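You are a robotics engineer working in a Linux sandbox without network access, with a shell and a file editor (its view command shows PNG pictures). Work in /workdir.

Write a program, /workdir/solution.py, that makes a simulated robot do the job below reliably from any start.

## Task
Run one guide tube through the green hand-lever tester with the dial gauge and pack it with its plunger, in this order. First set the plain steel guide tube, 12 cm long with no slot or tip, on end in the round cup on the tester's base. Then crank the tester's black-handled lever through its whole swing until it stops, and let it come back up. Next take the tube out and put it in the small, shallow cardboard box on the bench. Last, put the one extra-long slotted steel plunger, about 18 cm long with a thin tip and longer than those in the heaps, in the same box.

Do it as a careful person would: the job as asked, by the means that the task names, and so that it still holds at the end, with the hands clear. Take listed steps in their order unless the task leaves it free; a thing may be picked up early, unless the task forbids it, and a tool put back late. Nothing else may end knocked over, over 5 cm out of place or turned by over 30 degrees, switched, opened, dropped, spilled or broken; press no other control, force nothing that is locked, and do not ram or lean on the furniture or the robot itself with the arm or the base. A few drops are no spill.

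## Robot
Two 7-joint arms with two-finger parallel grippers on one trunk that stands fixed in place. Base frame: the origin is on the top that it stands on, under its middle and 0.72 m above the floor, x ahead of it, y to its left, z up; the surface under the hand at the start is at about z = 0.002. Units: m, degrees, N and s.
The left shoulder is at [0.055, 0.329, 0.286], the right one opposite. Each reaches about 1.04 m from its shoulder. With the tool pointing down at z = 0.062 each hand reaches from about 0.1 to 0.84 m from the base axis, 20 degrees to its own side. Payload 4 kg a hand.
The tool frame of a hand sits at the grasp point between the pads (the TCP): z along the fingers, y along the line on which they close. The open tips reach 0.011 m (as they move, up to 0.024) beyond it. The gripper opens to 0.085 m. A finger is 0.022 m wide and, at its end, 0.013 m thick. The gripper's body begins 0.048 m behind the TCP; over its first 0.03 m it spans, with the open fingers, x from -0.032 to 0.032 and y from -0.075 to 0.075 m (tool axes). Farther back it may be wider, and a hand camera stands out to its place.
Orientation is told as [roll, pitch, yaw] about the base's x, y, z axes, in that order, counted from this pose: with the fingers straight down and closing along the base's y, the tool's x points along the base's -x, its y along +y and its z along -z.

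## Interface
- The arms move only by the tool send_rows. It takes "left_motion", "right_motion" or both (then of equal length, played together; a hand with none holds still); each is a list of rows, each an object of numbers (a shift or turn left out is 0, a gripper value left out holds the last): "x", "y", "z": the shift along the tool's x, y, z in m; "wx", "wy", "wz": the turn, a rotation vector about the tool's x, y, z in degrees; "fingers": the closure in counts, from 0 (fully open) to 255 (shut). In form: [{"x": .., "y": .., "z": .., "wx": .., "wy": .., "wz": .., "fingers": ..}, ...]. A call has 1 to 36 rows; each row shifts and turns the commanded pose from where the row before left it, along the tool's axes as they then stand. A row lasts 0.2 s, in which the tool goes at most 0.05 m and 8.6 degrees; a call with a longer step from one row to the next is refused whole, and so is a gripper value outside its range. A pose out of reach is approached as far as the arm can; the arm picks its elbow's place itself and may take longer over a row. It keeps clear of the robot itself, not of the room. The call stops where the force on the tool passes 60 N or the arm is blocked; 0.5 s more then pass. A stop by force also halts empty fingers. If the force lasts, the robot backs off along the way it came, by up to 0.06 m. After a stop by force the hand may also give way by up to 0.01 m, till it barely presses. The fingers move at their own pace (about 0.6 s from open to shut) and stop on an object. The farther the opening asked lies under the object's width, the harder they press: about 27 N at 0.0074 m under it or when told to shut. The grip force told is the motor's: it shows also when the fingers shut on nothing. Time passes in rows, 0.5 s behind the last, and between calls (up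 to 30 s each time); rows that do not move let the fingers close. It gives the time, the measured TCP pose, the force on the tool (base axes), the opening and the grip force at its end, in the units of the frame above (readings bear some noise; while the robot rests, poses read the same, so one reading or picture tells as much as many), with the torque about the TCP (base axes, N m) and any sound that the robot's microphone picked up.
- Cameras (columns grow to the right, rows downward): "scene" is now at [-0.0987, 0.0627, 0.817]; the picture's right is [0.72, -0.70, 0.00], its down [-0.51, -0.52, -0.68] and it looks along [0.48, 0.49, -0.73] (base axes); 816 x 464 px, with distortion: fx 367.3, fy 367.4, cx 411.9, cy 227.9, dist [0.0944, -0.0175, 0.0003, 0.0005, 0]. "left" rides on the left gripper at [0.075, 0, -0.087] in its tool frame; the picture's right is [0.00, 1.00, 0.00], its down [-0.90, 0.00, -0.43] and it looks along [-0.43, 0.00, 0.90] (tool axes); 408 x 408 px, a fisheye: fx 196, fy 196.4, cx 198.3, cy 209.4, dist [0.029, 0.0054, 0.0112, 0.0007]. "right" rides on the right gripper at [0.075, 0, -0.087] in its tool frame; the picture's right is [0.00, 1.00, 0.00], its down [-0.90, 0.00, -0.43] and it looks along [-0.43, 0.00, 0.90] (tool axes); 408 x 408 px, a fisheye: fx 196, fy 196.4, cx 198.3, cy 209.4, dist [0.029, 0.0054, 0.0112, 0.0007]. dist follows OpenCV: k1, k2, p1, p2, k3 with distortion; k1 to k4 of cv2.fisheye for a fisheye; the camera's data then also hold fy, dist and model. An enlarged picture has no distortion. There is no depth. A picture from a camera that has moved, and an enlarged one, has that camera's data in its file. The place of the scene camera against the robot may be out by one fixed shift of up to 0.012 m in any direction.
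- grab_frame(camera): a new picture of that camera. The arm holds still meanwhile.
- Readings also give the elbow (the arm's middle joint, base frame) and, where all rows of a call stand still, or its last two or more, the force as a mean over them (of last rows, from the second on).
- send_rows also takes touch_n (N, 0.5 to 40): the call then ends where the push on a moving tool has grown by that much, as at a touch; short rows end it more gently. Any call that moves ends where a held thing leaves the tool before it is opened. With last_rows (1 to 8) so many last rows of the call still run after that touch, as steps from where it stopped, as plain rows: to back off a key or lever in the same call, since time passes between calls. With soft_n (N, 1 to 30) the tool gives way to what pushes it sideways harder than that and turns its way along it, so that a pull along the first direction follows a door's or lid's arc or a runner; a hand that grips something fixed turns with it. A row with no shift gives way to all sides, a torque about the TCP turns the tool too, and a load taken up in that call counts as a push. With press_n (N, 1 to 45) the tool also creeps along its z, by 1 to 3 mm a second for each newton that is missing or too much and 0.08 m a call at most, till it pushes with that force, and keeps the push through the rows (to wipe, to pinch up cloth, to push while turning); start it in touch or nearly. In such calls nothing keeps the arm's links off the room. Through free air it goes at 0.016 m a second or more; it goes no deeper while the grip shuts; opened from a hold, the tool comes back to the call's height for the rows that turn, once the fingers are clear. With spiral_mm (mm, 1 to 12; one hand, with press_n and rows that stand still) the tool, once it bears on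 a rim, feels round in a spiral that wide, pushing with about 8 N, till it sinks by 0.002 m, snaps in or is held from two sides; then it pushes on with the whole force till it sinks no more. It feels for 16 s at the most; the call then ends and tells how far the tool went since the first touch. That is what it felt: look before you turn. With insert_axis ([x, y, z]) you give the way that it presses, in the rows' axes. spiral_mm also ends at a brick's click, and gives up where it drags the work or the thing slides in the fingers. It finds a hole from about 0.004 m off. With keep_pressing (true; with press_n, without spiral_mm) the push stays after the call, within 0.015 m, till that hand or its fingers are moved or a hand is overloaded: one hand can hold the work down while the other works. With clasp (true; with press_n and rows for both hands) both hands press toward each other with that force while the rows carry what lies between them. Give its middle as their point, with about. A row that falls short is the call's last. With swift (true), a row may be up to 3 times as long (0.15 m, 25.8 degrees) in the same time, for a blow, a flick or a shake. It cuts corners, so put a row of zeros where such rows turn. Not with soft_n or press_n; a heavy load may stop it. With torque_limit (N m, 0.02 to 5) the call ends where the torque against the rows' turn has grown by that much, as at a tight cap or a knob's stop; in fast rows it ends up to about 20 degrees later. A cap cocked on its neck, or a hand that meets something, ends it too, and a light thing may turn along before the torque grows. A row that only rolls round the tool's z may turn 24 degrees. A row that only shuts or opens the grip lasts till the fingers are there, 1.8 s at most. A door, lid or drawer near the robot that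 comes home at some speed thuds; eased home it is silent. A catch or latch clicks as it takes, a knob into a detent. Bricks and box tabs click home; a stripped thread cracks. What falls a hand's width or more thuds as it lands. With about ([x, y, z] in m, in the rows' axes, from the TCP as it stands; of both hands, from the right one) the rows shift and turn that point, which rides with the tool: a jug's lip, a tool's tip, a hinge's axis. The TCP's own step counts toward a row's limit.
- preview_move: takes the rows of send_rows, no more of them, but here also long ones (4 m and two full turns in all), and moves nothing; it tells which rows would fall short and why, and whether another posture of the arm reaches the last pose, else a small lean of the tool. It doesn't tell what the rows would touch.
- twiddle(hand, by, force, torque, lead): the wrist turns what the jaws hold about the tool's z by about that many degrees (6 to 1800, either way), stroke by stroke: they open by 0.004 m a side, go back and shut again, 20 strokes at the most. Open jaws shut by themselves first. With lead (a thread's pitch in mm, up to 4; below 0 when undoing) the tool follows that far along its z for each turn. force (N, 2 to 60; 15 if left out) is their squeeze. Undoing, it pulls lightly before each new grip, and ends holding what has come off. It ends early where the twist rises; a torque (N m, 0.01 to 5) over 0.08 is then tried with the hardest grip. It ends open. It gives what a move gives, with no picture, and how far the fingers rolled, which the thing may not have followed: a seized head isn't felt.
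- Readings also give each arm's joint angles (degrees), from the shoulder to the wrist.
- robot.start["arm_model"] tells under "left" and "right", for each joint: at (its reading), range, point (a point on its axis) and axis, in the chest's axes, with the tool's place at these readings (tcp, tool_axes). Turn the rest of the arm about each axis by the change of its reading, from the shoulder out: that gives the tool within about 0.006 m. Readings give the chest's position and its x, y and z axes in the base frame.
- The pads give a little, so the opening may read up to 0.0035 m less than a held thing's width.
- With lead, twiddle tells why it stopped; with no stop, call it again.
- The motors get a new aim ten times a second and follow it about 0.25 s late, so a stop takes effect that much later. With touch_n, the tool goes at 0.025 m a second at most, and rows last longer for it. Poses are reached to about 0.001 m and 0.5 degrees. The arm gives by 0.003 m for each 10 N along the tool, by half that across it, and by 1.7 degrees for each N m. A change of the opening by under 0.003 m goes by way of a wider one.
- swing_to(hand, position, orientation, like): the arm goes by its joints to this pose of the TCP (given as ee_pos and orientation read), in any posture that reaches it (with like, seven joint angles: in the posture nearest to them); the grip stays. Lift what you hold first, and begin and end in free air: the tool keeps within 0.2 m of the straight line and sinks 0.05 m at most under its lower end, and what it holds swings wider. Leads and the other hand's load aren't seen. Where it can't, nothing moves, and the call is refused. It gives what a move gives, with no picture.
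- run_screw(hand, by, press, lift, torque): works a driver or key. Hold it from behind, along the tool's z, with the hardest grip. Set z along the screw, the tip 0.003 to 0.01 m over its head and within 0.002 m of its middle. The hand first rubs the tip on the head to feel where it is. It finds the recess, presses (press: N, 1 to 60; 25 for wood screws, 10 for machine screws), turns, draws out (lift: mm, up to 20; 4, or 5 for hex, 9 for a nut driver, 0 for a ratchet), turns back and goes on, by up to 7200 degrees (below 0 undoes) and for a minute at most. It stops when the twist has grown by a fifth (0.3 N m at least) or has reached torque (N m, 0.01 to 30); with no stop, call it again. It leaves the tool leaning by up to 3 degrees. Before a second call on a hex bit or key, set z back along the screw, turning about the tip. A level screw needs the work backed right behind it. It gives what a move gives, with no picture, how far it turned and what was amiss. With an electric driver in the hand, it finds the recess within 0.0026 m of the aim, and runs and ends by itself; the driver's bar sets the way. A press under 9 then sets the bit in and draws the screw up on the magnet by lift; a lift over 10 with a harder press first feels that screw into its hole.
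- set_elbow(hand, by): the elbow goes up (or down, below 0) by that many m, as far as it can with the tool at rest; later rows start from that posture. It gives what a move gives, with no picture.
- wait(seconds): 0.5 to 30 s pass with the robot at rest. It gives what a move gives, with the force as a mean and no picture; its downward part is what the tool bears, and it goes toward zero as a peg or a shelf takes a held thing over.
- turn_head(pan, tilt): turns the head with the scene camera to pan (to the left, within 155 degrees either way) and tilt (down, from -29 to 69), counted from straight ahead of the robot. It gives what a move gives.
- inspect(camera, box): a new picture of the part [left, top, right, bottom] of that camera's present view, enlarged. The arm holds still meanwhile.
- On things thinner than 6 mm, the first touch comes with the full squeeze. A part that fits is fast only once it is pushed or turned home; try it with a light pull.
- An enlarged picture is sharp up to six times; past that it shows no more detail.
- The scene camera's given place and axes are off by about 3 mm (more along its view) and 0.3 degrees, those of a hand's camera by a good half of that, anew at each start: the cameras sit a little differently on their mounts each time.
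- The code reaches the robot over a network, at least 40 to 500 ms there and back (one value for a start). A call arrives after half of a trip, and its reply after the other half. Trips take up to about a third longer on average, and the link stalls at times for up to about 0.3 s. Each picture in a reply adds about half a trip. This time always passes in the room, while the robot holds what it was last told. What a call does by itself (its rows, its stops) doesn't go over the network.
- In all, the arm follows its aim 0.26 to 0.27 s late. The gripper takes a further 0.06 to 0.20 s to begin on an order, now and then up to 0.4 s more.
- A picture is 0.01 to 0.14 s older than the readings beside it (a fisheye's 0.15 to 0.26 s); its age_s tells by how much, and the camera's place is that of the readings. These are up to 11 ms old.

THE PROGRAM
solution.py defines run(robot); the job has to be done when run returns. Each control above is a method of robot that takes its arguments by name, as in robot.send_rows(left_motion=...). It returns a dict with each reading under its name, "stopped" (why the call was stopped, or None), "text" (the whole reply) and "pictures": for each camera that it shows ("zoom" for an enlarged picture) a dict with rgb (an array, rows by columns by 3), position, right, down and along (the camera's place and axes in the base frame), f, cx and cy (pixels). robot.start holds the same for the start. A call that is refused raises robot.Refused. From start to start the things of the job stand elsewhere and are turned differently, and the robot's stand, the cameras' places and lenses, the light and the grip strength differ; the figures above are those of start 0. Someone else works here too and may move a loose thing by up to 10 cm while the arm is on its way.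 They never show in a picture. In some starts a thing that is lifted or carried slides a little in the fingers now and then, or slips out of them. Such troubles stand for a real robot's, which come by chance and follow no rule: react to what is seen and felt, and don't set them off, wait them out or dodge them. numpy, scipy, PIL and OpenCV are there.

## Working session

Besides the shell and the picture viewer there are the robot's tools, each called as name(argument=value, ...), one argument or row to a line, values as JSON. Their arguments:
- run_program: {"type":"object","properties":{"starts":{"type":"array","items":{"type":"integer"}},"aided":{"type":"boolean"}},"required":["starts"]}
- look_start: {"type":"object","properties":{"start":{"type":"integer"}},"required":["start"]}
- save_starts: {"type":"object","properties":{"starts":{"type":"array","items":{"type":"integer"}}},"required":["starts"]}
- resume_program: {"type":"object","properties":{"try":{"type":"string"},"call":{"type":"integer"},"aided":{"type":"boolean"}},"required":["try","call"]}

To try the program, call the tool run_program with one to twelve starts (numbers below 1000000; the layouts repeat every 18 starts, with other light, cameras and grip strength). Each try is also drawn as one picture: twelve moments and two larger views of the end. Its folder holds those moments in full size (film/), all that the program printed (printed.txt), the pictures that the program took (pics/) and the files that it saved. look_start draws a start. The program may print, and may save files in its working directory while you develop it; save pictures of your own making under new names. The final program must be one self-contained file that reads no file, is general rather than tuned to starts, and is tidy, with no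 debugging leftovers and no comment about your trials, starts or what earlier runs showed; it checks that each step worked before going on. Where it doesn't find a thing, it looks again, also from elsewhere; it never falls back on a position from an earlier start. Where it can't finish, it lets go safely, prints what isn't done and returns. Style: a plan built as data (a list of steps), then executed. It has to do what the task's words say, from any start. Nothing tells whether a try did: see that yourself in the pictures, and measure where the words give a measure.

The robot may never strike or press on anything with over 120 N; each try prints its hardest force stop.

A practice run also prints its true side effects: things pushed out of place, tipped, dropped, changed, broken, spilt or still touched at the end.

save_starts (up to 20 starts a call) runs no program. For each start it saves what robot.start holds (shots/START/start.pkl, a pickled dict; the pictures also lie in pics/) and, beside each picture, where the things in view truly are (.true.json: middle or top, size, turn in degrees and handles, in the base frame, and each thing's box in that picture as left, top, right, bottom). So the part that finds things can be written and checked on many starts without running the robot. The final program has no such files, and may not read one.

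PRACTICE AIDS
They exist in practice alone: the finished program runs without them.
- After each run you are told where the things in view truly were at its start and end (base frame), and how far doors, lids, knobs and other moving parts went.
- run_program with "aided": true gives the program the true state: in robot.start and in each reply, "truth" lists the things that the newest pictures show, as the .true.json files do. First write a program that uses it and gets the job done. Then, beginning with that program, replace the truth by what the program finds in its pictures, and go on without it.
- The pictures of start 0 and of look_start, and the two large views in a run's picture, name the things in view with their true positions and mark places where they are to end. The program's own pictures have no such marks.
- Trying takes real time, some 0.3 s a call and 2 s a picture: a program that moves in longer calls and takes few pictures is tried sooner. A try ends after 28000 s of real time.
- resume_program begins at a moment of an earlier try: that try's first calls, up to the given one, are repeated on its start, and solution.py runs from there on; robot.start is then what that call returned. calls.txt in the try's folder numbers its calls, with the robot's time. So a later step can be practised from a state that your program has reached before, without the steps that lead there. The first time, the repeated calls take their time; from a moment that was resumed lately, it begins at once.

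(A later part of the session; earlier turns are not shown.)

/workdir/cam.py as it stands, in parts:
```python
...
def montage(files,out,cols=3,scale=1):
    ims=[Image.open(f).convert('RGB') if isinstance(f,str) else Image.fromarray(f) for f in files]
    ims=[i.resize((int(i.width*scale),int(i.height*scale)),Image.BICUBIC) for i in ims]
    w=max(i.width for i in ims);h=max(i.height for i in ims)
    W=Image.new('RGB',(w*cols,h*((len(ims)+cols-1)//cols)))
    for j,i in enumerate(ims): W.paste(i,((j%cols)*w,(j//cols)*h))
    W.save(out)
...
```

```bash
cd /workdir; ls; ls src runs; cat src/a_kin.py
```

```text
cam.py
explore_base.py
kin.py
pics
runs
s1.py
s2.py
s3.py
s4.py
s5.py
shots
solution.py
src
start0
tbl.py
runs:
002_start1
003_start1
004_start1
005_start1
006_start0
006_start10
006_start11
006_start12
006_start2
006_start3
006_start4
006_start5
006_start6
006_start7
006_start8
006_start9

src:
a_kin.py
b_dev.py
b_dev2.py
import numpy as np
from scipy.spatial.transform import Rotation

UP = np.array([0.0, 0.0, 1.0])
FINGERS_DOWN = np.diag([-1.0, 1.0, -1.0])


def unit(v):
    v = np.asarray(v, float)
    return v / np.linalg.norm(v, axis=-1, keepdims=True)


def turn(axis, degrees):
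    return Rotation.from_rotvec(np.radians(degrees) * np.asarray(axis, float)).as_matrix()


def heading(degrees):
    return np.array([np.cos(np.radians(degrees)), np.sin(np.radians(degrees)), 0.0])


def frame(origin, axes=None):
    T = np.eye(4)
    T[:3, 3] = origin
    if axes is not None:
        T[:3, :3] = axes
    return T


def carry_points(T, points):
    return np.asarray(points, float) @ T[:3, :3].T + T[:3, 3]


def shifted(T, by):
    return frame(T[:3, 3] + by, T[:3, :3])


def tool_axes(roll, pitch, yaw):
    return Rotation.from_euler("xyz", [roll, pitch, yaw], degrees=True).as_matrix() @ FINGERS_DOWN


def between(a, b, count):
    """count poses on the straight way from a (left out) to b."""
    share = np.arange(1, count + 1)[:, None] / count
    twist = Rotation.from_matrix(a[:3, :3].T @ b[:3, :3]).as_rotvec()
    poses = np.tile(np.eye(4), (count, 1, 1))
    poses[:, :3, :3] = a[:3, :3] @ Rotation.from_rotvec(share * twist).as_matrix()
    poses[:, :3, 3] = a[:3, 3] + share * (b[:3, 3] - a[:3, 3])
    return poses


def gap(a, b):
    """Distance (m) and angle (degrees) between two poses."""
    angle = Rotation.from_matrix(a[:3, :3].T @ b[:3, :3]).magnitude()
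    return np.linalg.norm(a[:3, 3] - b[:3, 3]), np.degrees(angle)


def subdivide(start, corners, step, step_degrees):
    poses = []
    for corner in corners:
        far, angle = gap(start, corner)
        poses.extend(between(start, corner, int(max(1, np.ceil(far / step), np.ceil(angle / step_degrees)))))
        start = corner
    return np.array(poses)


class Arm:
    def __init__(self, start, hand):
        model = start["arm_model"][hand]
        chest = frame(start["chest position"], np.array(start["chest axes"]).T)
        self.zero = np.radians(model["at"])
        self.limits = np.radians(model["range"])
        self.points = carry_points(chest, model["point"])
        self.axes = unit(np.array(model["axis"]) @ chest[:3, :3].T)
        self.cross = np.array([np.cross(np.eye(3), axis) for axis in self.axes])
        self.tool = chest @ frame(model["tcp"], Rotation.from_matrix(np.array(model["tool_axes"]).T).as_matrix())
        tool, points, _ = self.forward(np.zeros((1, 7)))
        self.straight = tool[0, :3, :3]
        self.foot = points[0, 0] * [1, 1, 0]
        self.shoulder = self.foot + UP * points[0, 1, 2]
        self.upper, self.fore, self.wrist = np.diff([*points[0, [1, 3, 5], 2], tool[0, 2, 3]])

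    def forward(self, q):
        n = len(q)
        R, t = np.tile(np.eye(3), (n, 1, 1)), np.zeros((n, 3))
        points, axes = np.empty((n, 7, 3)), np.empty((n, 7, 3))
        angle = (q - self.zero)[:, :, None, None]
        turns = np.eye(3) + np.sin(angle) * self.cross + (1 - np.cos(angle)) * (self.cross @ self.cross)
        for j in range(7):
            points[:, j], axes[:, j] = R @ self.points[j] + t, R @ self.axes[j]
            R = R @ turns[:, j]
            t = points[:, j] - R @ self.points[j]
        tool = np.tile(np.eye(4), (n, 1, 1))
        tool[:, :3, :3], tool[:, :3, 3] = R @ self.tool[:3, :3], R @ self.tool[:3, 3] + t
        return tool, points, axes

    def settle(self, q, goals, rounds):
        for _ in range(rounds):
            tool, points, axes = self.forward(q)
            miss = np.c_[goals[:, :3, 3] - tool[:, :3, 3],
                         0.5 * np.cross(tool[:, :3, :3], goals[:, :3, :3], axis=1).sum(2)]
            J = np.concatenate([np.cross(axes, tool[:, None, :3, 3] - points), axes], 2)
            step = (J @ np.linalg.solve(J.transpose(0, 2, 1) @ J + 1e-4 * np.eye(6), miss[..., None]))[..., 0]
            q = q + step / np.maximum(1, np.abs(step).max(1, keepdims=True) / 0.3)
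        return q, np.linalg.norm(miss, axis=1) < 0.004

    def track(self, q, paths):
        ways, followed = [], np.ones(len(q), bool)
        for k in range(paths.shape[1]):
            q, there = self.settle(q, paths[:, k], 3)
            ways.append(q)
            followed &= there
        return np.stack(ways, 1), followed

    def margin(self, q):
        """Degrees left to the nearest joint limit."""
        return np.degrees(np.minimum(q - self.limits[:, 0], self.limits[:, 1] - q).min(-1))

    def postures(self, poses, swings=range(-75, 76, 15)):
        """Joint angles that reach the poses, for several swings of the elbow and both wrist flips."""
        index = np.repeat(np.arange(len(poses)), len(swings))
        swing = np.radians(np.tile(swings, len(poses)))[:, None]
        goal = np.array(poses)[index]
        line = goal[:, :3, 3] - self.wrist * goal[:, :3, 2] - self.shoulder
        far = np.linalg.norm(line, axis=1)
        line = unit(line)
        side = unit(np.cross(UP, line))
        side = np.cos(swing) * side + np.sin(swing) * np.cross(line, side)
        bend = np.arccos(np.clip((far**2 - self.upper**2 - self.fore**2) / (2 * self.upper * self.fore), -1, 1))
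        lift = np.arctan2(self.fore * np.sin(bend), self.upper + self.fore * np.cos(bend))[:, None]
        along = np.cos(lift) * line + np.sin(lift) * np.cross(line, side)
        upper = np.stack([np.cross(side, along), side, along], 2)
        fore = upper @ Rotation.from_rotvec(bend[:, None] * [0, 1, 0]).as_matrix()
        shoulder, other = zyz(upper)
        shoulder = np.where(np.abs(shoulder[:, 2:]) <= np.abs(other[:, 2:]), shoulder, other) * [-1, 1, 1]
        wrists = zyz(fore.transpose(0, 2, 1) @ goal[:, :3, :3] @ self.straight.T)
        q = np.vstack([np.c_[shoulder, bend, wrist] for wrist in wrists])
        index = np.tile(index, 2)
        q, there = self.settle(q, np.array(poses)[index], 6)
        good = there & (self.margin(q) > 2)
        return q[good], index[good]


def zyz(R):
    """Both sets of z-y-z angles of rotation matrices."""
    tilt = np.arccos(np.clip(R[:, 2, 2], -1, 1))
    return [np.c_[np.arctan2(s * R[:, 1, 2], s * R[:, 0, 2]), s * tilt, np.arctan2(s * R[:, 2, 1], -s * R[:, 2, 0])]
            for s in (1, -1)]


def block(place, low, high, rounding=0.0):
    low, high = np.array(low, float), np.array(high, float)
    return place @ frame((low + high) / 2), (high - low) / 2 - rounding, rounding


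def distance_to(blocks, points):
    nearest = np.full(points.shape[:-1], 1.0)
    for place, half, rounding in blocks:
        out = np.abs((points - place[:3, 3]) @ place[:3, :3]) - half
        d = np.linalg.norm(np.maximum(out, 0), axis=-1) + np.minimum(out.max(-1), 0) - rounding
        nearest = np.minimum(nearest, d)
    return nearest


def tip_reach(opening):
    return 0.011 + 0.0133 * np.sqrt(max(0.0, 1 - (opening / 0.086) ** 2)) ** 1.6


def hand_spheres(opening):
    half, tip = opening / 2, tip_reach(opening)
    spheres = [(0, 0, z, 0.041) for z in (-0.125, -0.15, -0.18, -0.21, -0.245, -0.28)]
    spheres += [(0.08, 0, -0.094, 0.022), (0.055, 0, -0.108, 0.012), (0, 0, -0.07, 0.026)]
    spheres += [(0.06, y, -0.147, 0.021) for y in (-0.03, 0, 0.03)]
    spheres += [(-0.043, y, z, 0.014) for y in (-0.01, 0.01) for z in (-0.086, -0.105)]
    for s in (-1, 1):
        spheres += [(x, s * (half + 0.0065), tip - z, 0.007) for x in (-0.006, 0.006) for z in (0.006, 0.018, 0.03)]
        spheres += [(0, s * (half + 0.019), tip - 0.052, 0.019), (0, s * (half / 2 + 0.03), tip / 2 - 0.06, 0.02),
                    (0, s * (half / 4 + 0.042), -0.078, 0.02), (0.018, s * 0.018, -0.11, 0.018), (-0.018, s * 0.018, -0.11, 0.018)]
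    return np.array(spheres)
```

```bash
cd /workdir; cat src/b_dev2.py; cat cam.py; cat s3.py; cat s4.py
```

```text
class Setback(Exception):
    pass

def tester_blocks(T):
    return [block(T,(-.128,-.065,-.05),(.058,.065,.025)),block(T,(-.12,-.027,0),(-.068,.027,.37)),block(T,(-.12,-.04,.287),(.042,.045,.373)),
       block(T,(-.015,-.015,.224),(.015,.015,.44))]

class Hand:
    def __init__(self, robot):
        self.robot=robot; self.r=robot.start; self.arm=Arm(robot.start,'left')
    @property
    def pose(self): return frame(self.r['left_ee_pos'],tool_axes(*self.r['left_orientation']))
    @property
    def q(self): return np.radians(self.r['left_joint angles'])
    def note(self,r,tag=''):
        self.r=r;h='left'
        std=('stopped','text','truth','pictures','chest position','chest axes','head pan, tilt','time_s')
        print(tag,r['time_s'],r[h+'_ee_pos'],r[h+'_orientation'],'w',r[h+'_grip_width'],r[h+'_grip_force'],r['stopped'],{k:v for k,v in r.items() if k not in std and not k.startswith(('left_','right_')) and 'allow a turn' not in k})
        for t in r.get('truth',[]):
            if t['name'] in('guide tube','long plunger','pack box'):
                c=t.get('centre',t.get('top')); key=(c,t['yaw'],t.get('tilt'))
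                if LAST.get(t['name'])!=key: print('      ',t['name'],key,'in tool',carry_points(np.linalg.inv(self.pose),c).round(4))
                LAST[t['name']]=key
            if t['name'] in('tester lever',) and abs(t['now'])>0.01: print('      lever',t['now'])
    def swing(self,q):
        T=self.arm.forward(q[None])[0][0]
        e=Rotation.from_matrix(T[:3,:3]@FINGERS_DOWN).as_euler('xyz',degrees=True)
        self.note(self.robot.swing_to(hand='left',position=T[:3,3].tolist(),orientation=e.tolist(),like=np.degrees(q).tolist()),'swing')
    def glide(self,corners,step=0.025,deg=6,still=2,start=None,**kw):
        start=self.pose if start is None else start
        dense=np.concatenate([start[None],subdivide(start,corners,step/8,deg/8)])
        cost=np.r_[0,np.cumsum([max(f/step,a/deg) for f,a in map(gap,dense,dense[1:])])]
        n=int(np.ceil(cost[-1]+2)); w=np.minimum(np.minimum(np.arange(n)+1,n-np.arange(n)),3.); at=np.cumsum(w)/w.sum()*cost[-1]
        poses=dense[np.minimum(np.searchsorted(cost,at-1e-9),len(dense)-1)]
        rows=[]
        for a,b in zip([start,*poses],poses):
            d=np.linalg.inv(a)@b
            rows.append(dict(zip(('x','y','z','wx','wy','wz'),[*map(float,d[:3,3]),*map(float,Rotation.from_matrix(d[:3,:3]).as_rotvec(degrees=True))])))
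        rows+=[{'x':0.0}]*still
        for k in range(0,len(rows),36):
            self.note(self.robot.send_rows(left_motion=rows[k:k+36],**kw),'glide')
            if self.r['stopped']: break
    def grip(self,opening):
        self.note(self.robot.send_rows(left_motion=[dict(fingers=int(round(255*(1-opening/0.085))))]),'grip')
    def zoom(self,box): return self.robot.inspect(camera='left',box=box)
    def nearest(self,T,ref):
        q,_=self.arm.postures([T],range(-75,76,5)); return q[np.argmin(np.abs(np.degrees(q)-ref).sum(1))]

def rod_grasp(point,axis,tilt,roll,flip):
    y=np.cross(UP,axis); z=np.cos(np.radians(tilt))*-UP+np.sin(np.radians(tilt))*axis
    R=np.c_[np.cross(y,z),y,z]
    if R[:,0]@axis*flip<0: R=R*[-1,-1,1]
    return frame(point,turn(axis,roll)@R)
def lever_grasp(r,az,pitch,flip):
    h=heading(az); z=np.cos(np.radians(pitch))*h-np.sin(np.radians(pitch))*UP; y=np.cross(UP,h)
    R=np.c_[np.cross(y,z),y,z]
    if R[2,0]*flip<0: R=R*[-1,-1,1]
    return frame((0,0,r)+0.003*z,R)


LAST={}
def run(robot):
    h=Hand(robot); arm=h.arm
    def true(n):
        t=[t for t in h.r['truth'] if t['name']==n][0]; return np.array(t.get('centre',t.get('top')))
    h.note(h.r)
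    cup=true("tester's cup")
    h.swing(np.radians([0,0,0,91,0,89,91.]))
    robot.grab_frame(camera='left')
    tube=true('guide tube')
    G=rod_grasp(tube*[1,1,0]+[0.022,0,0.0278],heading(180),20,0,1)
    h.swing(h.nearest(shifted(G,UP*.09),[-18,48,-42,118,33,46,135]))
    h.grip(0.045)
    robot.grab_frame(camera='left')
    tube=true('guide tube')
    G=rod_grasp(tube*[1,1,0]+[0.022,0,0.0278],heading(180),20,0,1)
    h.glide([shifted(G,UP*.02)])
    h.glide([G],step=0.004,touch_n=4)
    robot.grab_frame(camera='left')
    h.grip(0)
    if h.r['left_grip_width']<0.008: return
    G=h.pose; ends=carry_points(np.linalg.inv(G),[tube+[-.059,0,0],tube+[.059,0,0]])
    def seen():
        robot.grab_frame(camera='left'); h.zoom([120,80,280,320])
        return h.r['left_grip_width']>0.008
    h.glide([shifted(G,UP*.06)])
    if not seen(): return
    az=115
    Rc=tool_axes(0,-70,az)
    def at(p): return frame(p-Rc@ends[0],Rc)
    over=at(cup*[1,1,0]+UP*.08); stage=shifted(over,-.1*heading(az))
    h.glide([frame((cup[0]+.02,cup[1]-.22,.15),tool_axes(0,-20,70))])
    if not seen(): return
    h.glide([stage])
    if not seen(): return
    h.glide([over])
    if not seen(): return
    h.glide([at(cup+UP*.012)],step=0.01,touch_n=4)
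    h.glide([at(cup-UP*.006)],step=0.001,touch_n=2.5)
    h.grip(0.03); h.grip(0.06)
    D=h.pose
    h.glide([shifted(D,-.1*heading(az)+UP*.06)])
    robot.grab_frame(camera='left'); h.zoom([130,80,270,240])
    h.glide([shifted(D,-.05*heading(az)),D])
    h.grip(0)
    h.glide([over])
    h.glide([stage])
    if not seen(): return
    h.glide([frame((cup[0]+.1,cup[1]-.17,.2),tool_axes(0,-20,150))])
    if not seen(): return
    b=true('pack box')
    h.glide([frame((b[0],b[1],.13),tool_axes(0,20,180))])
    if not seen(): return
    b=true('pack box')
    h.glide([frame((b[0]-.02,b[1],.06),tool_axes(0,20,180))])
    if not seen(): return
    h.glide([frame((b[0]-.02,b[1],.03),tool_axes(0,20,180))],step=0.003,touch_n=3)
    h.grip(0.03)
    h.glide([frame((b[0]-.02,b[1],.2),tool_axes(0,10,180))])
    robot.grab_frame(camera='left')
    h.swing(np.radians([0,0,0,91,0,89,91.]))
    p=true('long plunger')
    G=rod_grasp(p*[1,1,0]+[0,-.05,0.029],heading(90),40,0,1)
    h.swing(h.nearest(shifted(G,-G[:3,2]*.09),[30,60,-45,130,45,60,140]))
    robot.grab_frame(camera='left')
    p=true('long plunger')
    G=rod_grasp(p*[1,1,0]+[0,-.05,0.029],heading(90),40,0,1)
    h.grip(0.04)
    h.glide([shifted(G,-G[:3,2]*.02)])
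    h.glide([G],step=0.004,touch_n=4)
    h.grip(0)
    h.glide([shifted(G,-G[:3,2]*.06)])
    if not seen(): return
    h.glide([shifted(G,[.12,0,.08])])
    if not seen(): return
    h.glide([shifted(G,[.25,0.05,.14])])
    if not seen(): return
import numpy as np, cv2, json
from PIL import Image
class View:
    def __init__(s,p):
        s.rgb=p.get('rgb'); s.o=np.array(p['position'],float)
        s.M=np.array([p['right'],p['down'],p['along']],float)
        s.fx=p['f']; s.fy=p.get('fy',p['f']); s.cx=p['cx']; s.cy=p['cy']
        s.dist=np.array(p['dist']) if 'dist' in p else None; s.model=p.get('model')
    def proj(s,P):
        c=(np.asarray(P,float)-s.o)@s.M.T
        x,y,z=c[...,0],c[...,1],c[...,2]
        if s.model=='fisheye':
            r=np.hypot(x,y)+1e-12; t=np.arctan2(r,z); k=s.dist; t2=t*t
            d=t*(1+t2*(k[0]+t2*(k[1]+t2*(k[2]+t2*k[3]))))/r
            u,v=x*d,y*d
        else:
            u,v=x/z,y/z
            if s.dist is not None:
                k1,k2,p1,p2,k3=s.dist; r2=u*u+v*v; g=1+r2*(k1+r2*(k2+r2*k3))
                u,v=u*g+2*p1*u*v+p2*(r2+2*u*u), v*g+p1*(r2+2*v*v)+2*p2*u*v
        return np.stack([u*s.fx+s.cx,v*s.fy+s.cy],-1)
    def ray(s,uv):
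        uv=np.asarray(uv,float); u=(uv[...,0]-s.cx)/s.fx; v=(uv[...,1]-s.cy)/s.fy
        if s.model=='fisheye':
            d=np.hypot(u,v)+1e-12; t=d.copy(); k=s.dist
            for _ in range(12):
                t2=t*t; t=d/(1+t2*(k[0]+t2*(k[1]+t2*(k[2]+t2*k[3]))))
            c=np.stack([u/d*np.sin(t),v/d*np.sin(t),np.cos(t)],-1)
        else:
            x,y=u,v
            if s.dist is not None:
                k1,k2,p1,p2,k3=s.dist
                for _ in range(20):
                    r2=x*x+y*y; g=1+r2*(k1+r2*(k2+r2*k3))
                    x,y=(u-2*p1*x*y-p2*(r2+2*x*x))/g,(v-p1*(r2+2*y*y)-2*p2*x*y)/g
            c=np.stack([x,y,np.ones_like(x)],-1); c/=np.linalg.norm(c,axis=-1,keepdims=True)
        return c@s.M
    def hit(s,uv,z=0,axis=2):
        d=s.ray(uv); return s.o+d*((z-s.o[axis])/d[...,axis])[...,None]
def load(f):
    f=f.replace('.png','')
    p=json.load(open(f+'.json')); p['rgb']=np.array(Image.open(f+'.png').convert('RGB')); return View(p)
def montage(files,out,cols=3,scale=1):
    ims=[Image.open(f).convert('RGB') if isinstance(f,str) else Image.fromarray(f) for f in files]
    ims=[i.resize((int(i.width*scale),int(i.height*scale)),Image.BICUBIC) for i in ims]
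    w=max(i.width for i in ims);h=max(i.height for i in ims)
    W=Image.new('RGB',(w*cols,h*((len(ims)+cols-1)//cols)))
    for j,i in enumerate(ims): W.paste(i,((j%cols)*w,(j//cols)*h))
    W.save(out)
def rect(v,o,eu,ev,ur,vr,res,grid=0.02,lab=True):
    us=np.arange(ur[0],ur[1],res); vs=np.arange(vr[1],vr[0],-res)
    U,V=np.meshgrid(us,vs); P=np.array(o,float)+U[...,None]*np.array(eu)+V[...,None]*np.array(ev)
    m=v.proj(P).astype(np.float32)
    im=cv2.remap(v.rgb,m[...,0],m[...,1],cv2.INTER_CUBIC)
    im=(255*(im/255.)**0.7).astype(np.uint8)
    if grid:
        g=im.copy()
        for u in np.arange(np.ceil(ur[0]/grid)*grid,ur[1],grid):
            x=int(round((u-ur[0])/res)); cv2.line(g,(x,0),(x,len(vs)),(255,255,0),1)
            cv2.putText(im,'%d'%round(u*1000),(x+1,10),0,0.33,(255,0,0),1);cv2.putText(g,'%d'%round(u*1000),(x+1,10),0,0.33,(255,0,0),1)
        for w in np.arange(np.ceil(vr[0]/grid)*grid,vr[1],grid):
            y=int(round((vr[1]-w)/res)); cv2.line(g,(0,y),(len(us),y),(255,255,0),1)
            cv2.putText(im,'%d'%round(w*1000),(0,y-1),0,0.33,(255,0,0),1);cv2.putText(g,'%d'%round(w*1000),(0,y-1),0,0.33,(255,0,0),1)
        im=cv2.addWeighted(im,0.75,g,0.25,0)
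    return im
exec(open('src/a_kin.py').read())
import pickle,time
np.set_printoptions(precision=3,suppress=True,linewidth=200)
s=pickle.load(open('shots/1/start.pkl','rb'));arm=Arm(s,'left')
def scene(cx,cy,lever=True):
    T=frame((cx,cy,0))
    B=[block(T,(-.128,-.065,-.05),(.058,.065,.025)),block(T,(-.12,-.027,0),(-.068,.027,.37)),block(T,(-.12,-.04,.287),(.042,.045,.373)),
       block(T,(-.015,-.015,.224),(.015,.015,.44)),block(T,(-.02,-.02,-.05),(.02,.02,.064)),
       block(T,(.095,-.373,-.05),(.151,-.12,.015)),block(T,(.104,-.344,-.05),(.142,-.306,.05)),block(T,(.105,-.288,-.05),(.141,-.252,.1)),block(T,(.1,-.235,-.05),(.146,-.14,.04)),
       block(T,(-.15,-1.2,-.05),(.4,-.45,.06))]
    if lever: B.append(block(T@frame((-.045,.042,.329),turn((0,1,0),-5.6)),(-.013,-.013,0),(.013,.013,.225),.012))
    return B
def clearance(Q,B,opening):
    sh=Q.shape[:-1];Q=Q.reshape(-1,7)
    T,P,_=arm.forward(Q);H=hand_spheres(opening)
    hp=H[:,:3]@T[:,:3,:3].transpose(0,2,1)+T[:,None,:3,3]
    own=[block(frame(arm.foot),(-.05,-.05,-.1),(.05,.05,.34),.05)]
    hand=(distance_to(B+own,hp)-H[:,3]).min(1)
    u=np.linspace(0,1,9)[None,:,None]
    ap=np.concatenate([P[:,1:2]+u*(P[:,3:4]-P[:,1:2]),P[:,3:4]+u*(P[:,5:6]-P[:,3:4])],1)
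    link=(np.minimum(distance_to(B,ap),ap[...,2])-0.06).min(1)
    return hand.reshape(sh),link.reshape(sh)
def rod_grasp(point,axis,tilt,roll,flip):
    # tool leans so that it points along axis
    y=np.cross(UP,axis); z=np.cos(np.radians(tilt))*-UP+np.sin(np.radians(tilt))*axis
    R=np.c_[np.cross(y,z),y,z]
    if R[:,0]@axis*flip<0: R=R*[-1,-1,1]
    return frame(point,turn(axis,roll)@R)
if __name__=='__main__':
  for cx in (.31,.36):
    for cy in (.535,.585,.635):
        B=scene(cx,cy); print('=====',cx,cy)
        def report(name,poses,labels,opening,top=3,B=B):
            q,i=arm.postures(poses)
            if not len(q): print(name,'none');return
            h,l=clearance(q,B,opening);m=arm.margin(q)
            sc=np.minimum(np.minimum(m,25)/25,np.minimum(h/.02,l/.06))
            seen=[]
            for k in np.argsort(-sc):
                if i[k] in seen: continue
                seen.append(i[k]);print(name,labels[i[k]],'m %.0f hand %.3f link %.3f'%(m[k],h[k],l[k]),np.degrees(q[k]).round())
                if len(seen)>=top:break
        L=[(t,r) for t in (20,) for r in (-6,0,6)]
        report('tube',[rod_grasp((cx+.005,cy-.325,.027),heading(180),t,r,1) for t,r in L],L,.04)
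        L=[(t,a) for t in (20,) for a in (60,75,90,105,120,135)]
        report('cup',[frame((cx,cy,.12)-.02*heading(a),tool_axes(0,t-90,a)) for t,a in L],L,.04,6)
        for t in (25,35,45):
            L=[(t,r,f,o) for r in (-8,0,8) for f in (1,-1) for o in (-.03,-.05)]
            report('plunger',[rod_grasp((cx-.13,cy-.292+o-.02*np.sin(np.radians(t)),.028),heading(90),t,r,f) for t,r,f,o in L],L,.04,2)
from s3 import *
def lever_grasp(r,az,pitch,flip):
    # in lever frame: z along the lever, y the hinge axis
    h=heading(az); z=np.cos(np.radians(pitch))*h-np.sin(np.radians(pitch))*UP; y=np.cross(UP,h)
    R=np.c_[np.cross(y,z),y,z]
    if R[2,0]*flip<0: R=R*[-1,-1,1]
    return frame((0,0,r)+0.003*z,R)
for cx in (.31,.36):
    for cy in (.535,.585,.635):
        B=scene(cx,cy,False); print('=====',cx,cy)
        L=[(az,p,f) for az in range(45,200,15) for p in (-20,0,20,40) for f in (1,-1)]
        th=np.linspace(-5.6,78,15)
        paths=np.array([[frame((cx-.045,cy+.042,.329),turn((0,1,0),t))@lever_grasp(.18,*l) for t in th] for l in L])
        q,i=arm.postures(paths[:,0])
        W,ok=arm.track(q,paths[i])
        h,l=clearance(W,B,.03);h=h.min(1);l=l.min(1);m=arm.margin(W).min(1)
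        sc=np.minimum(np.minimum(m,25)/25,np.minimum(h/.02,l/.06))-10*~ok
        seen=[]
        for k in np.argsort(-sc):
            if i[k] in seen: continue
            seen.append(i[k]);print(L[i[k]],'m %.0f hand %.3f link %.3f'%(m[k],h[k],l[k]),np.degrees(W[k,0]).round(),np.degrees(W[k,-1]).round())
            if len(seen)>=9:break
```

```bash
cd /workdir; python3 -c "
from cam import *
montage(['shots/%d/pics/000_left.png'%i for i in (0,1,2,3,4,5)],'pics/m.png',3,1.3)
"; cat shots/0/pics/000_left.true.json | head -c 3000; ls runs/006_start0 runs/006_start0/pics | head -80
```

```text
{"time_s": 0.0, "things": [{"name": "guide tube", "centre": [0.291, 0.21, 0.007], "size": [0.014, 0.014, 0.118], "yaw": 90.0, "tilt": 90, "foot_top_z": [-0.002, 0.016], "box": [137, 95, 153, 146]}, {"name": "tester's cup", "top": [0.31, 0.535, 0.039], "size": [0.028, 0.028], "yaw": 90.0}, {"name": "pack box", "top": [0.559, 0.35, 0.004], "size": [0.184, 0.114], "yaw": -112.0}, {"name": "long plunger", "centre": [0.18, 0.243, 0.01], "size": [0.02, 0.02, 0.185], "yaw": -90.0, "tilt": 90, "foot_top_z": [0.0, 0.02], "box": [115, 66, 198, 82]}, {"name": "tester ram", "centre": [0.31, 0.535, 0.334], "moves": "slides", "axis": [0.0, 0.0, -1.0], "now": -0.0, "shut_open": [0.0, 0.06], "box": [327, 130, 436, 187]}, {"name": "slotted plunger", "centre": [0.341, -0.333, 0.029], "size": [0.018, 0.018, 0.155], "yaw": -85.0, "tilt": 91, "foot_top_z": [0.015, 0.042], "box": [-18, 134, 10, 187]}, {"name": "slotted plunger", "centre": [0.289, -0.295, 0.023], "size": [0.018, 0.018, 0.155], "yaw": 93.0, "tilt": 92, "foot_top_z": [0.009, 0.038], "box": [-11, 123, 12, 172]}, {"name": "slotted plunger", "centre": [0.428, -0.245, 0.028], "size": [0.018, 0.018, 0.155], "yaw": 156.0, "tilt": 108, "foot_top_z":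 [-0.005, 0.062], "box": [13, 170, 24, 210]}, {"name": "slotted plunger", "centre": [0.393, -0.258, 0.022], "size": [0.018, 0.018, 0.155], "yaw": 70.0, "tilt": 96, "foot_top_z": [0.002, 0.042], "box": [4, 150, 18, 186]}, {"name": "slotted plunger", "centre": [0.338, -0.322, 0.014], "size": [0.018, 0.018, 0.155], "yaw": -3.0, "tilt": 88, "foot_top_z": [0.002, 0.026], "box": [-10, 135, 13, 184]}, {"name": "small striker", "centre": [0.404, -0.375, 0.025], "size": [0.012, 0.011, 0.112], "yaw": -49.0, "tilt": 72, "foot_top_z": [0.0, 0.049], "box": [-12, 176, -1, 184]}, {"name": "slotted plunger", "centre": [0.355, -0.264, 0.017], "size": [0.018, 0.018, 0.155], "yaw": 59.0, "tilt": 85, "foot_top_z": [-0.001, 0.036], "box": [5, 144, 17, 186]}, {"name": "slotted plunger", "centre": [0.431, -0.169, 0.038], "size": [0.018, 0.018, 0.155], "yaw": 73.0, "tilt": 98, "foot_top_z": [0.017, 0.058], "box": [12, 159, 48, 208]}, {"name": "slotted plunger", "centre": [0.333, -0.341, 0.011], "size": [0.018, 0.018, 0.155], "yaw": -98.0, "tilt": 90, "foot_top_z": [-0.001, 0.023]}, {"name": "slotted plunger", "centre": [0.438, -0.289, 0.011], "size": [0.018, 0.018, 0.155], "yaw": 11.0, "tilt": 90, "foot_top_z": [0.002, 0.02], "box": [-2, 182, 27, 192]}, {"name": "small striker", "centre": [0.406, -0.391, 0.008], "size": [0.012, 0.011, 0.112], "yaw": -119.0, "tilt": 90, "foot_top_z": [0.0, 0.015]}]}runs/006_start0:
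calls.txt
film
film.png
pics
printed.txt
solution.py

runs/006_start0/pics:
000_left.json
000_left.png
000_right.json
000_right.png
000_scene.json
000_scene.png
003_left.json
003_left.png
006_left.json
006_left.png
010_left.json
010_left.png
014_left.json
014_left.png
015_zoom.json
015_zoom.png
017_left.json
017_left.png
018_zoom.json
018_zoom.png
021_left.json
021_left.png
022_zoom.json
022_zoom.png
024_left.json
024_left.png
025_zoom.json
025_zoom.png
033_left.json
033_left.png
034_zoom.json
034_zoom.png
041_left.json
041_left.png
042_zoom.json
042_zoom.png
044_left.json
044_left.png
045_zoom.json
045_zoom.png
048_left.json
048_left.png
049_zoom.json
049_zoom.png
051_left.json
051_left.png
052_zoom.json
052_zoom.png
057_left.json
057_left.png
061_left.json
061_left.png
069_left.json
069_left.png
070_zoom.json
070_zoom.png
072_left.json
072_left.png
073_zoom.json
073_zoom.png
076_left.json
076_left.png
077_zoom.json
077_zoom.png
```

View /workdir/pics/m.png

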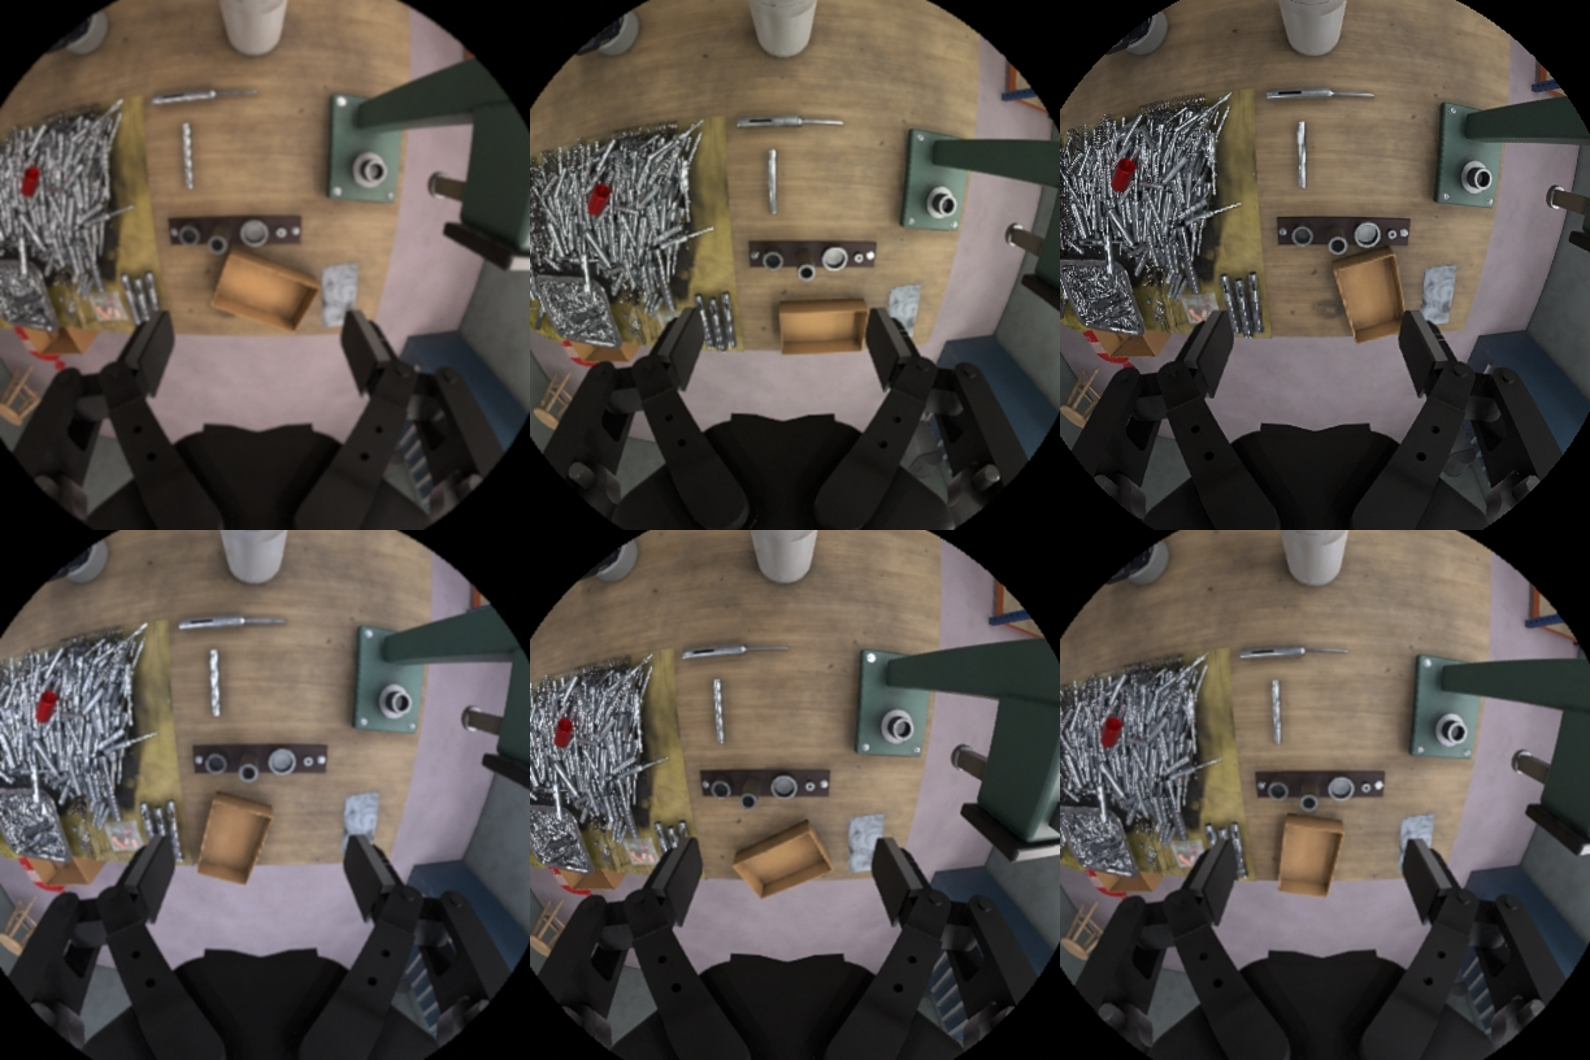

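View /workdir/start0/pics/000_scene.png

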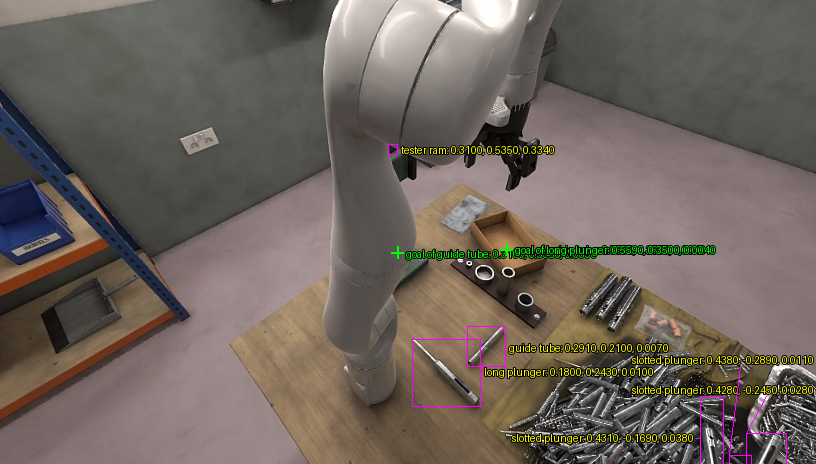

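```bash
cd /workdir; for d in runs/006_start*; do echo == $d; grep -E "pack box" $d/printed.txt | sed 's/in tool.*//' | tr -s ' ' | head -4;  grep -E "long plunger" $d/printed.txt | sed 's/in tool.*//' | tr -s ' '| head -2; grep -E "guide tube" $d/printed.txt | sed 's/in tool.*//' | tr -s ' '| head -2; done 2>&1 | cut -c1-100
```

```text
== runs/006_start0
 pack box ([0.559, 0.35, 0.004], -112.0, None) 
 pack box ([0.56, 0.35, 0.004], -112.0, None) 
 long plunger ([0.18, 0.243, 0.01], -90.0, 90) 
 long plunger ([0.182, 0.243, 0.01], -180.0, 90) 
 guide tube ([0.291, 0.21, 0.007], 90.0, 90) 
 guide tube ([0.288, 0.21, 0.067], 90.0, 90) 
== runs/006_start10
 pack box ([0.644, 0.303, 0.004], 31.0, None) 
 pack box ([0.643, 0.306, 0.004], 31.0, None) 
 long plunger ([0.23, 0.243, 0.01], -90.0, 90) 
 long plunger ([0.23, 0.243, 0.01], -2.0, 90) 
 guide tube ([0.341, 0.21, 0.007], 90.0, 90) 
 guide tube ([0.341, 0.209, 0.068], 90.0, 90) 
== runs/006_start11
 pack box ([0.629, 0.365, 0.004], -6.0, None) 
 long plunger ([0.18, 0.293, 0.01], -90.0, 90) 
 long plunger ([0.18, 0.292, 0.01], -167.0, 90) 
 guide tube ([0.291, 0.26, 0.007], 90.0, 90) 
 guide tube ([0.291, 0.259, 0.067], 90.0, 90) 
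== runs/006_start12
 pack box ([0.614, 0.38, 0.004], 63.0, None) 
 pack box ([0.615, 0.38, 0.004], 63.0, None) 
 long plunger ([0.18, 0.293, 0.01], -90.0, 90) 
 long plunger ([0.18, 0.292, 0.01], -180.0, 90) 
 guide tube ([0.291, 0.26, 0.007], 90.0, 90) 
 guide tube ([0.292, 0.259, 0.007], 90.0, 90) 
== runs/006_start2
 pack box ([0.572, 0.452, 0.004], -163.0, None) 
 pack box ([0.572, 0.453, 0.004], -163.0, None) 
 long plunger ([0.18, 0.343, 0.01], -90.0, 90) 
 long plunger ([0.181, 0.343, 0.01], -180.0, 90) 
 guide tube ([0.291, 0.31, 0.007], 90.0, 90) 
 guide tube ([0.292, 0.31, 0.067], 90.0, 90) 
== runs/006_start3
 pack box ([0.611, 0.28, 0.004], -17.0, None) 
 long plunger ([0.18, 0.293, 0.01], -90.0, 90) 
 guide tube ([0.291, 0.26, 0.007], 90.0, 90) 
 guide tube ([0.291, 0.261, 0.007], 90.0, 90) 
== runs/006_start4
 pack box ([0.667, 0.327, 0.004], -61.0, None) 
 pack box ([0.669, 0.328, 0.004], -60.0, None) 
 long plunger ([0.23, 0.243, 0.01], -90.0, 90) 
 long plunger ([0.23, 0.242, 0.01], -177.0, 90) 
 guide tube ([0.341, 0.21, 0.007], 90.0, 90) 
 guide tube ([0.341, 0.211, 0.007], 91.0, 90) 
== runs/006_start5
 pack box ([0.654, 0.314, 0.004], -9.0, None) 
 long plunger ([0.23, 0.293, 0.01], -90.0, 90) 
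 long plunger ([0.23, 0.292, 0.01], -179.0, 90) 
 guide tube ([0.341, 0.26, 0.007], 90.0, 90) 
 guide tube ([0.341, 0.259, 0.007], 89.0, 90) 
== runs/006_start6
 pack box ([0.596, 0.339, 0.004], 98.0, None) 
 long plunger ([0.18, 0.293, 0.01], -90.0, 90) 
 long plunger ([0.18, 0.292, 0.01], -178.0, 90) 
 guide tube ([0.291, 0.26, 0.007], 90.0, 90) 
 guide tube ([0.291, 0.261, 0.007], 90.0, 90) 
== runs/006_start7
 pack box ([0.652, 0.318, 0.004], -22.0, None) 
 pack box ([0.651, 0.316, 0.004], -22.0, None) 
 long plunger ([0.23, 0.243, 0.01], -90.0, 90) 
 long plunger ([0.23, 0.242, 0.01], -177.0, 90) 
 guide tube ([0.341, 0.21, 0.007], 90.0, 90) 
 guide tube ([0.342, 0.209, 0.067], 90.0, 90) 
== runs/006_start8
 pack box ([0.57, 0.429, 0.004], 11.0, None) 
 pack box ([0.57, 0.43, 0.004], 11.0, None) 
 long plunger ([0.18, 0.293, 0.01], -90.0, 90) 
 long plunger ([0.18, 0.292, 0.01], -179.0, 90) 
 guide tube ([0.291, 0.26, 0.007], 90.0, 90) 
 guide tube ([0.29, 0.26, 0.067], 91.0, 90) 
== runs/006_start9
 pack box ([0.683, 0.238, 0.004], -73.0, None) 
 long plunger ([0.23, 0.243, 0.01], -90.0, 90) 
 long plunger ([0.228, 0.243, 0.01], -1.0, 90) 
 guide tube ([0.341, 0.21, 0.007], 90.0, 90) 
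 guide tube ([0.339, 0.211, 0.066], 90.0, 90) 
```

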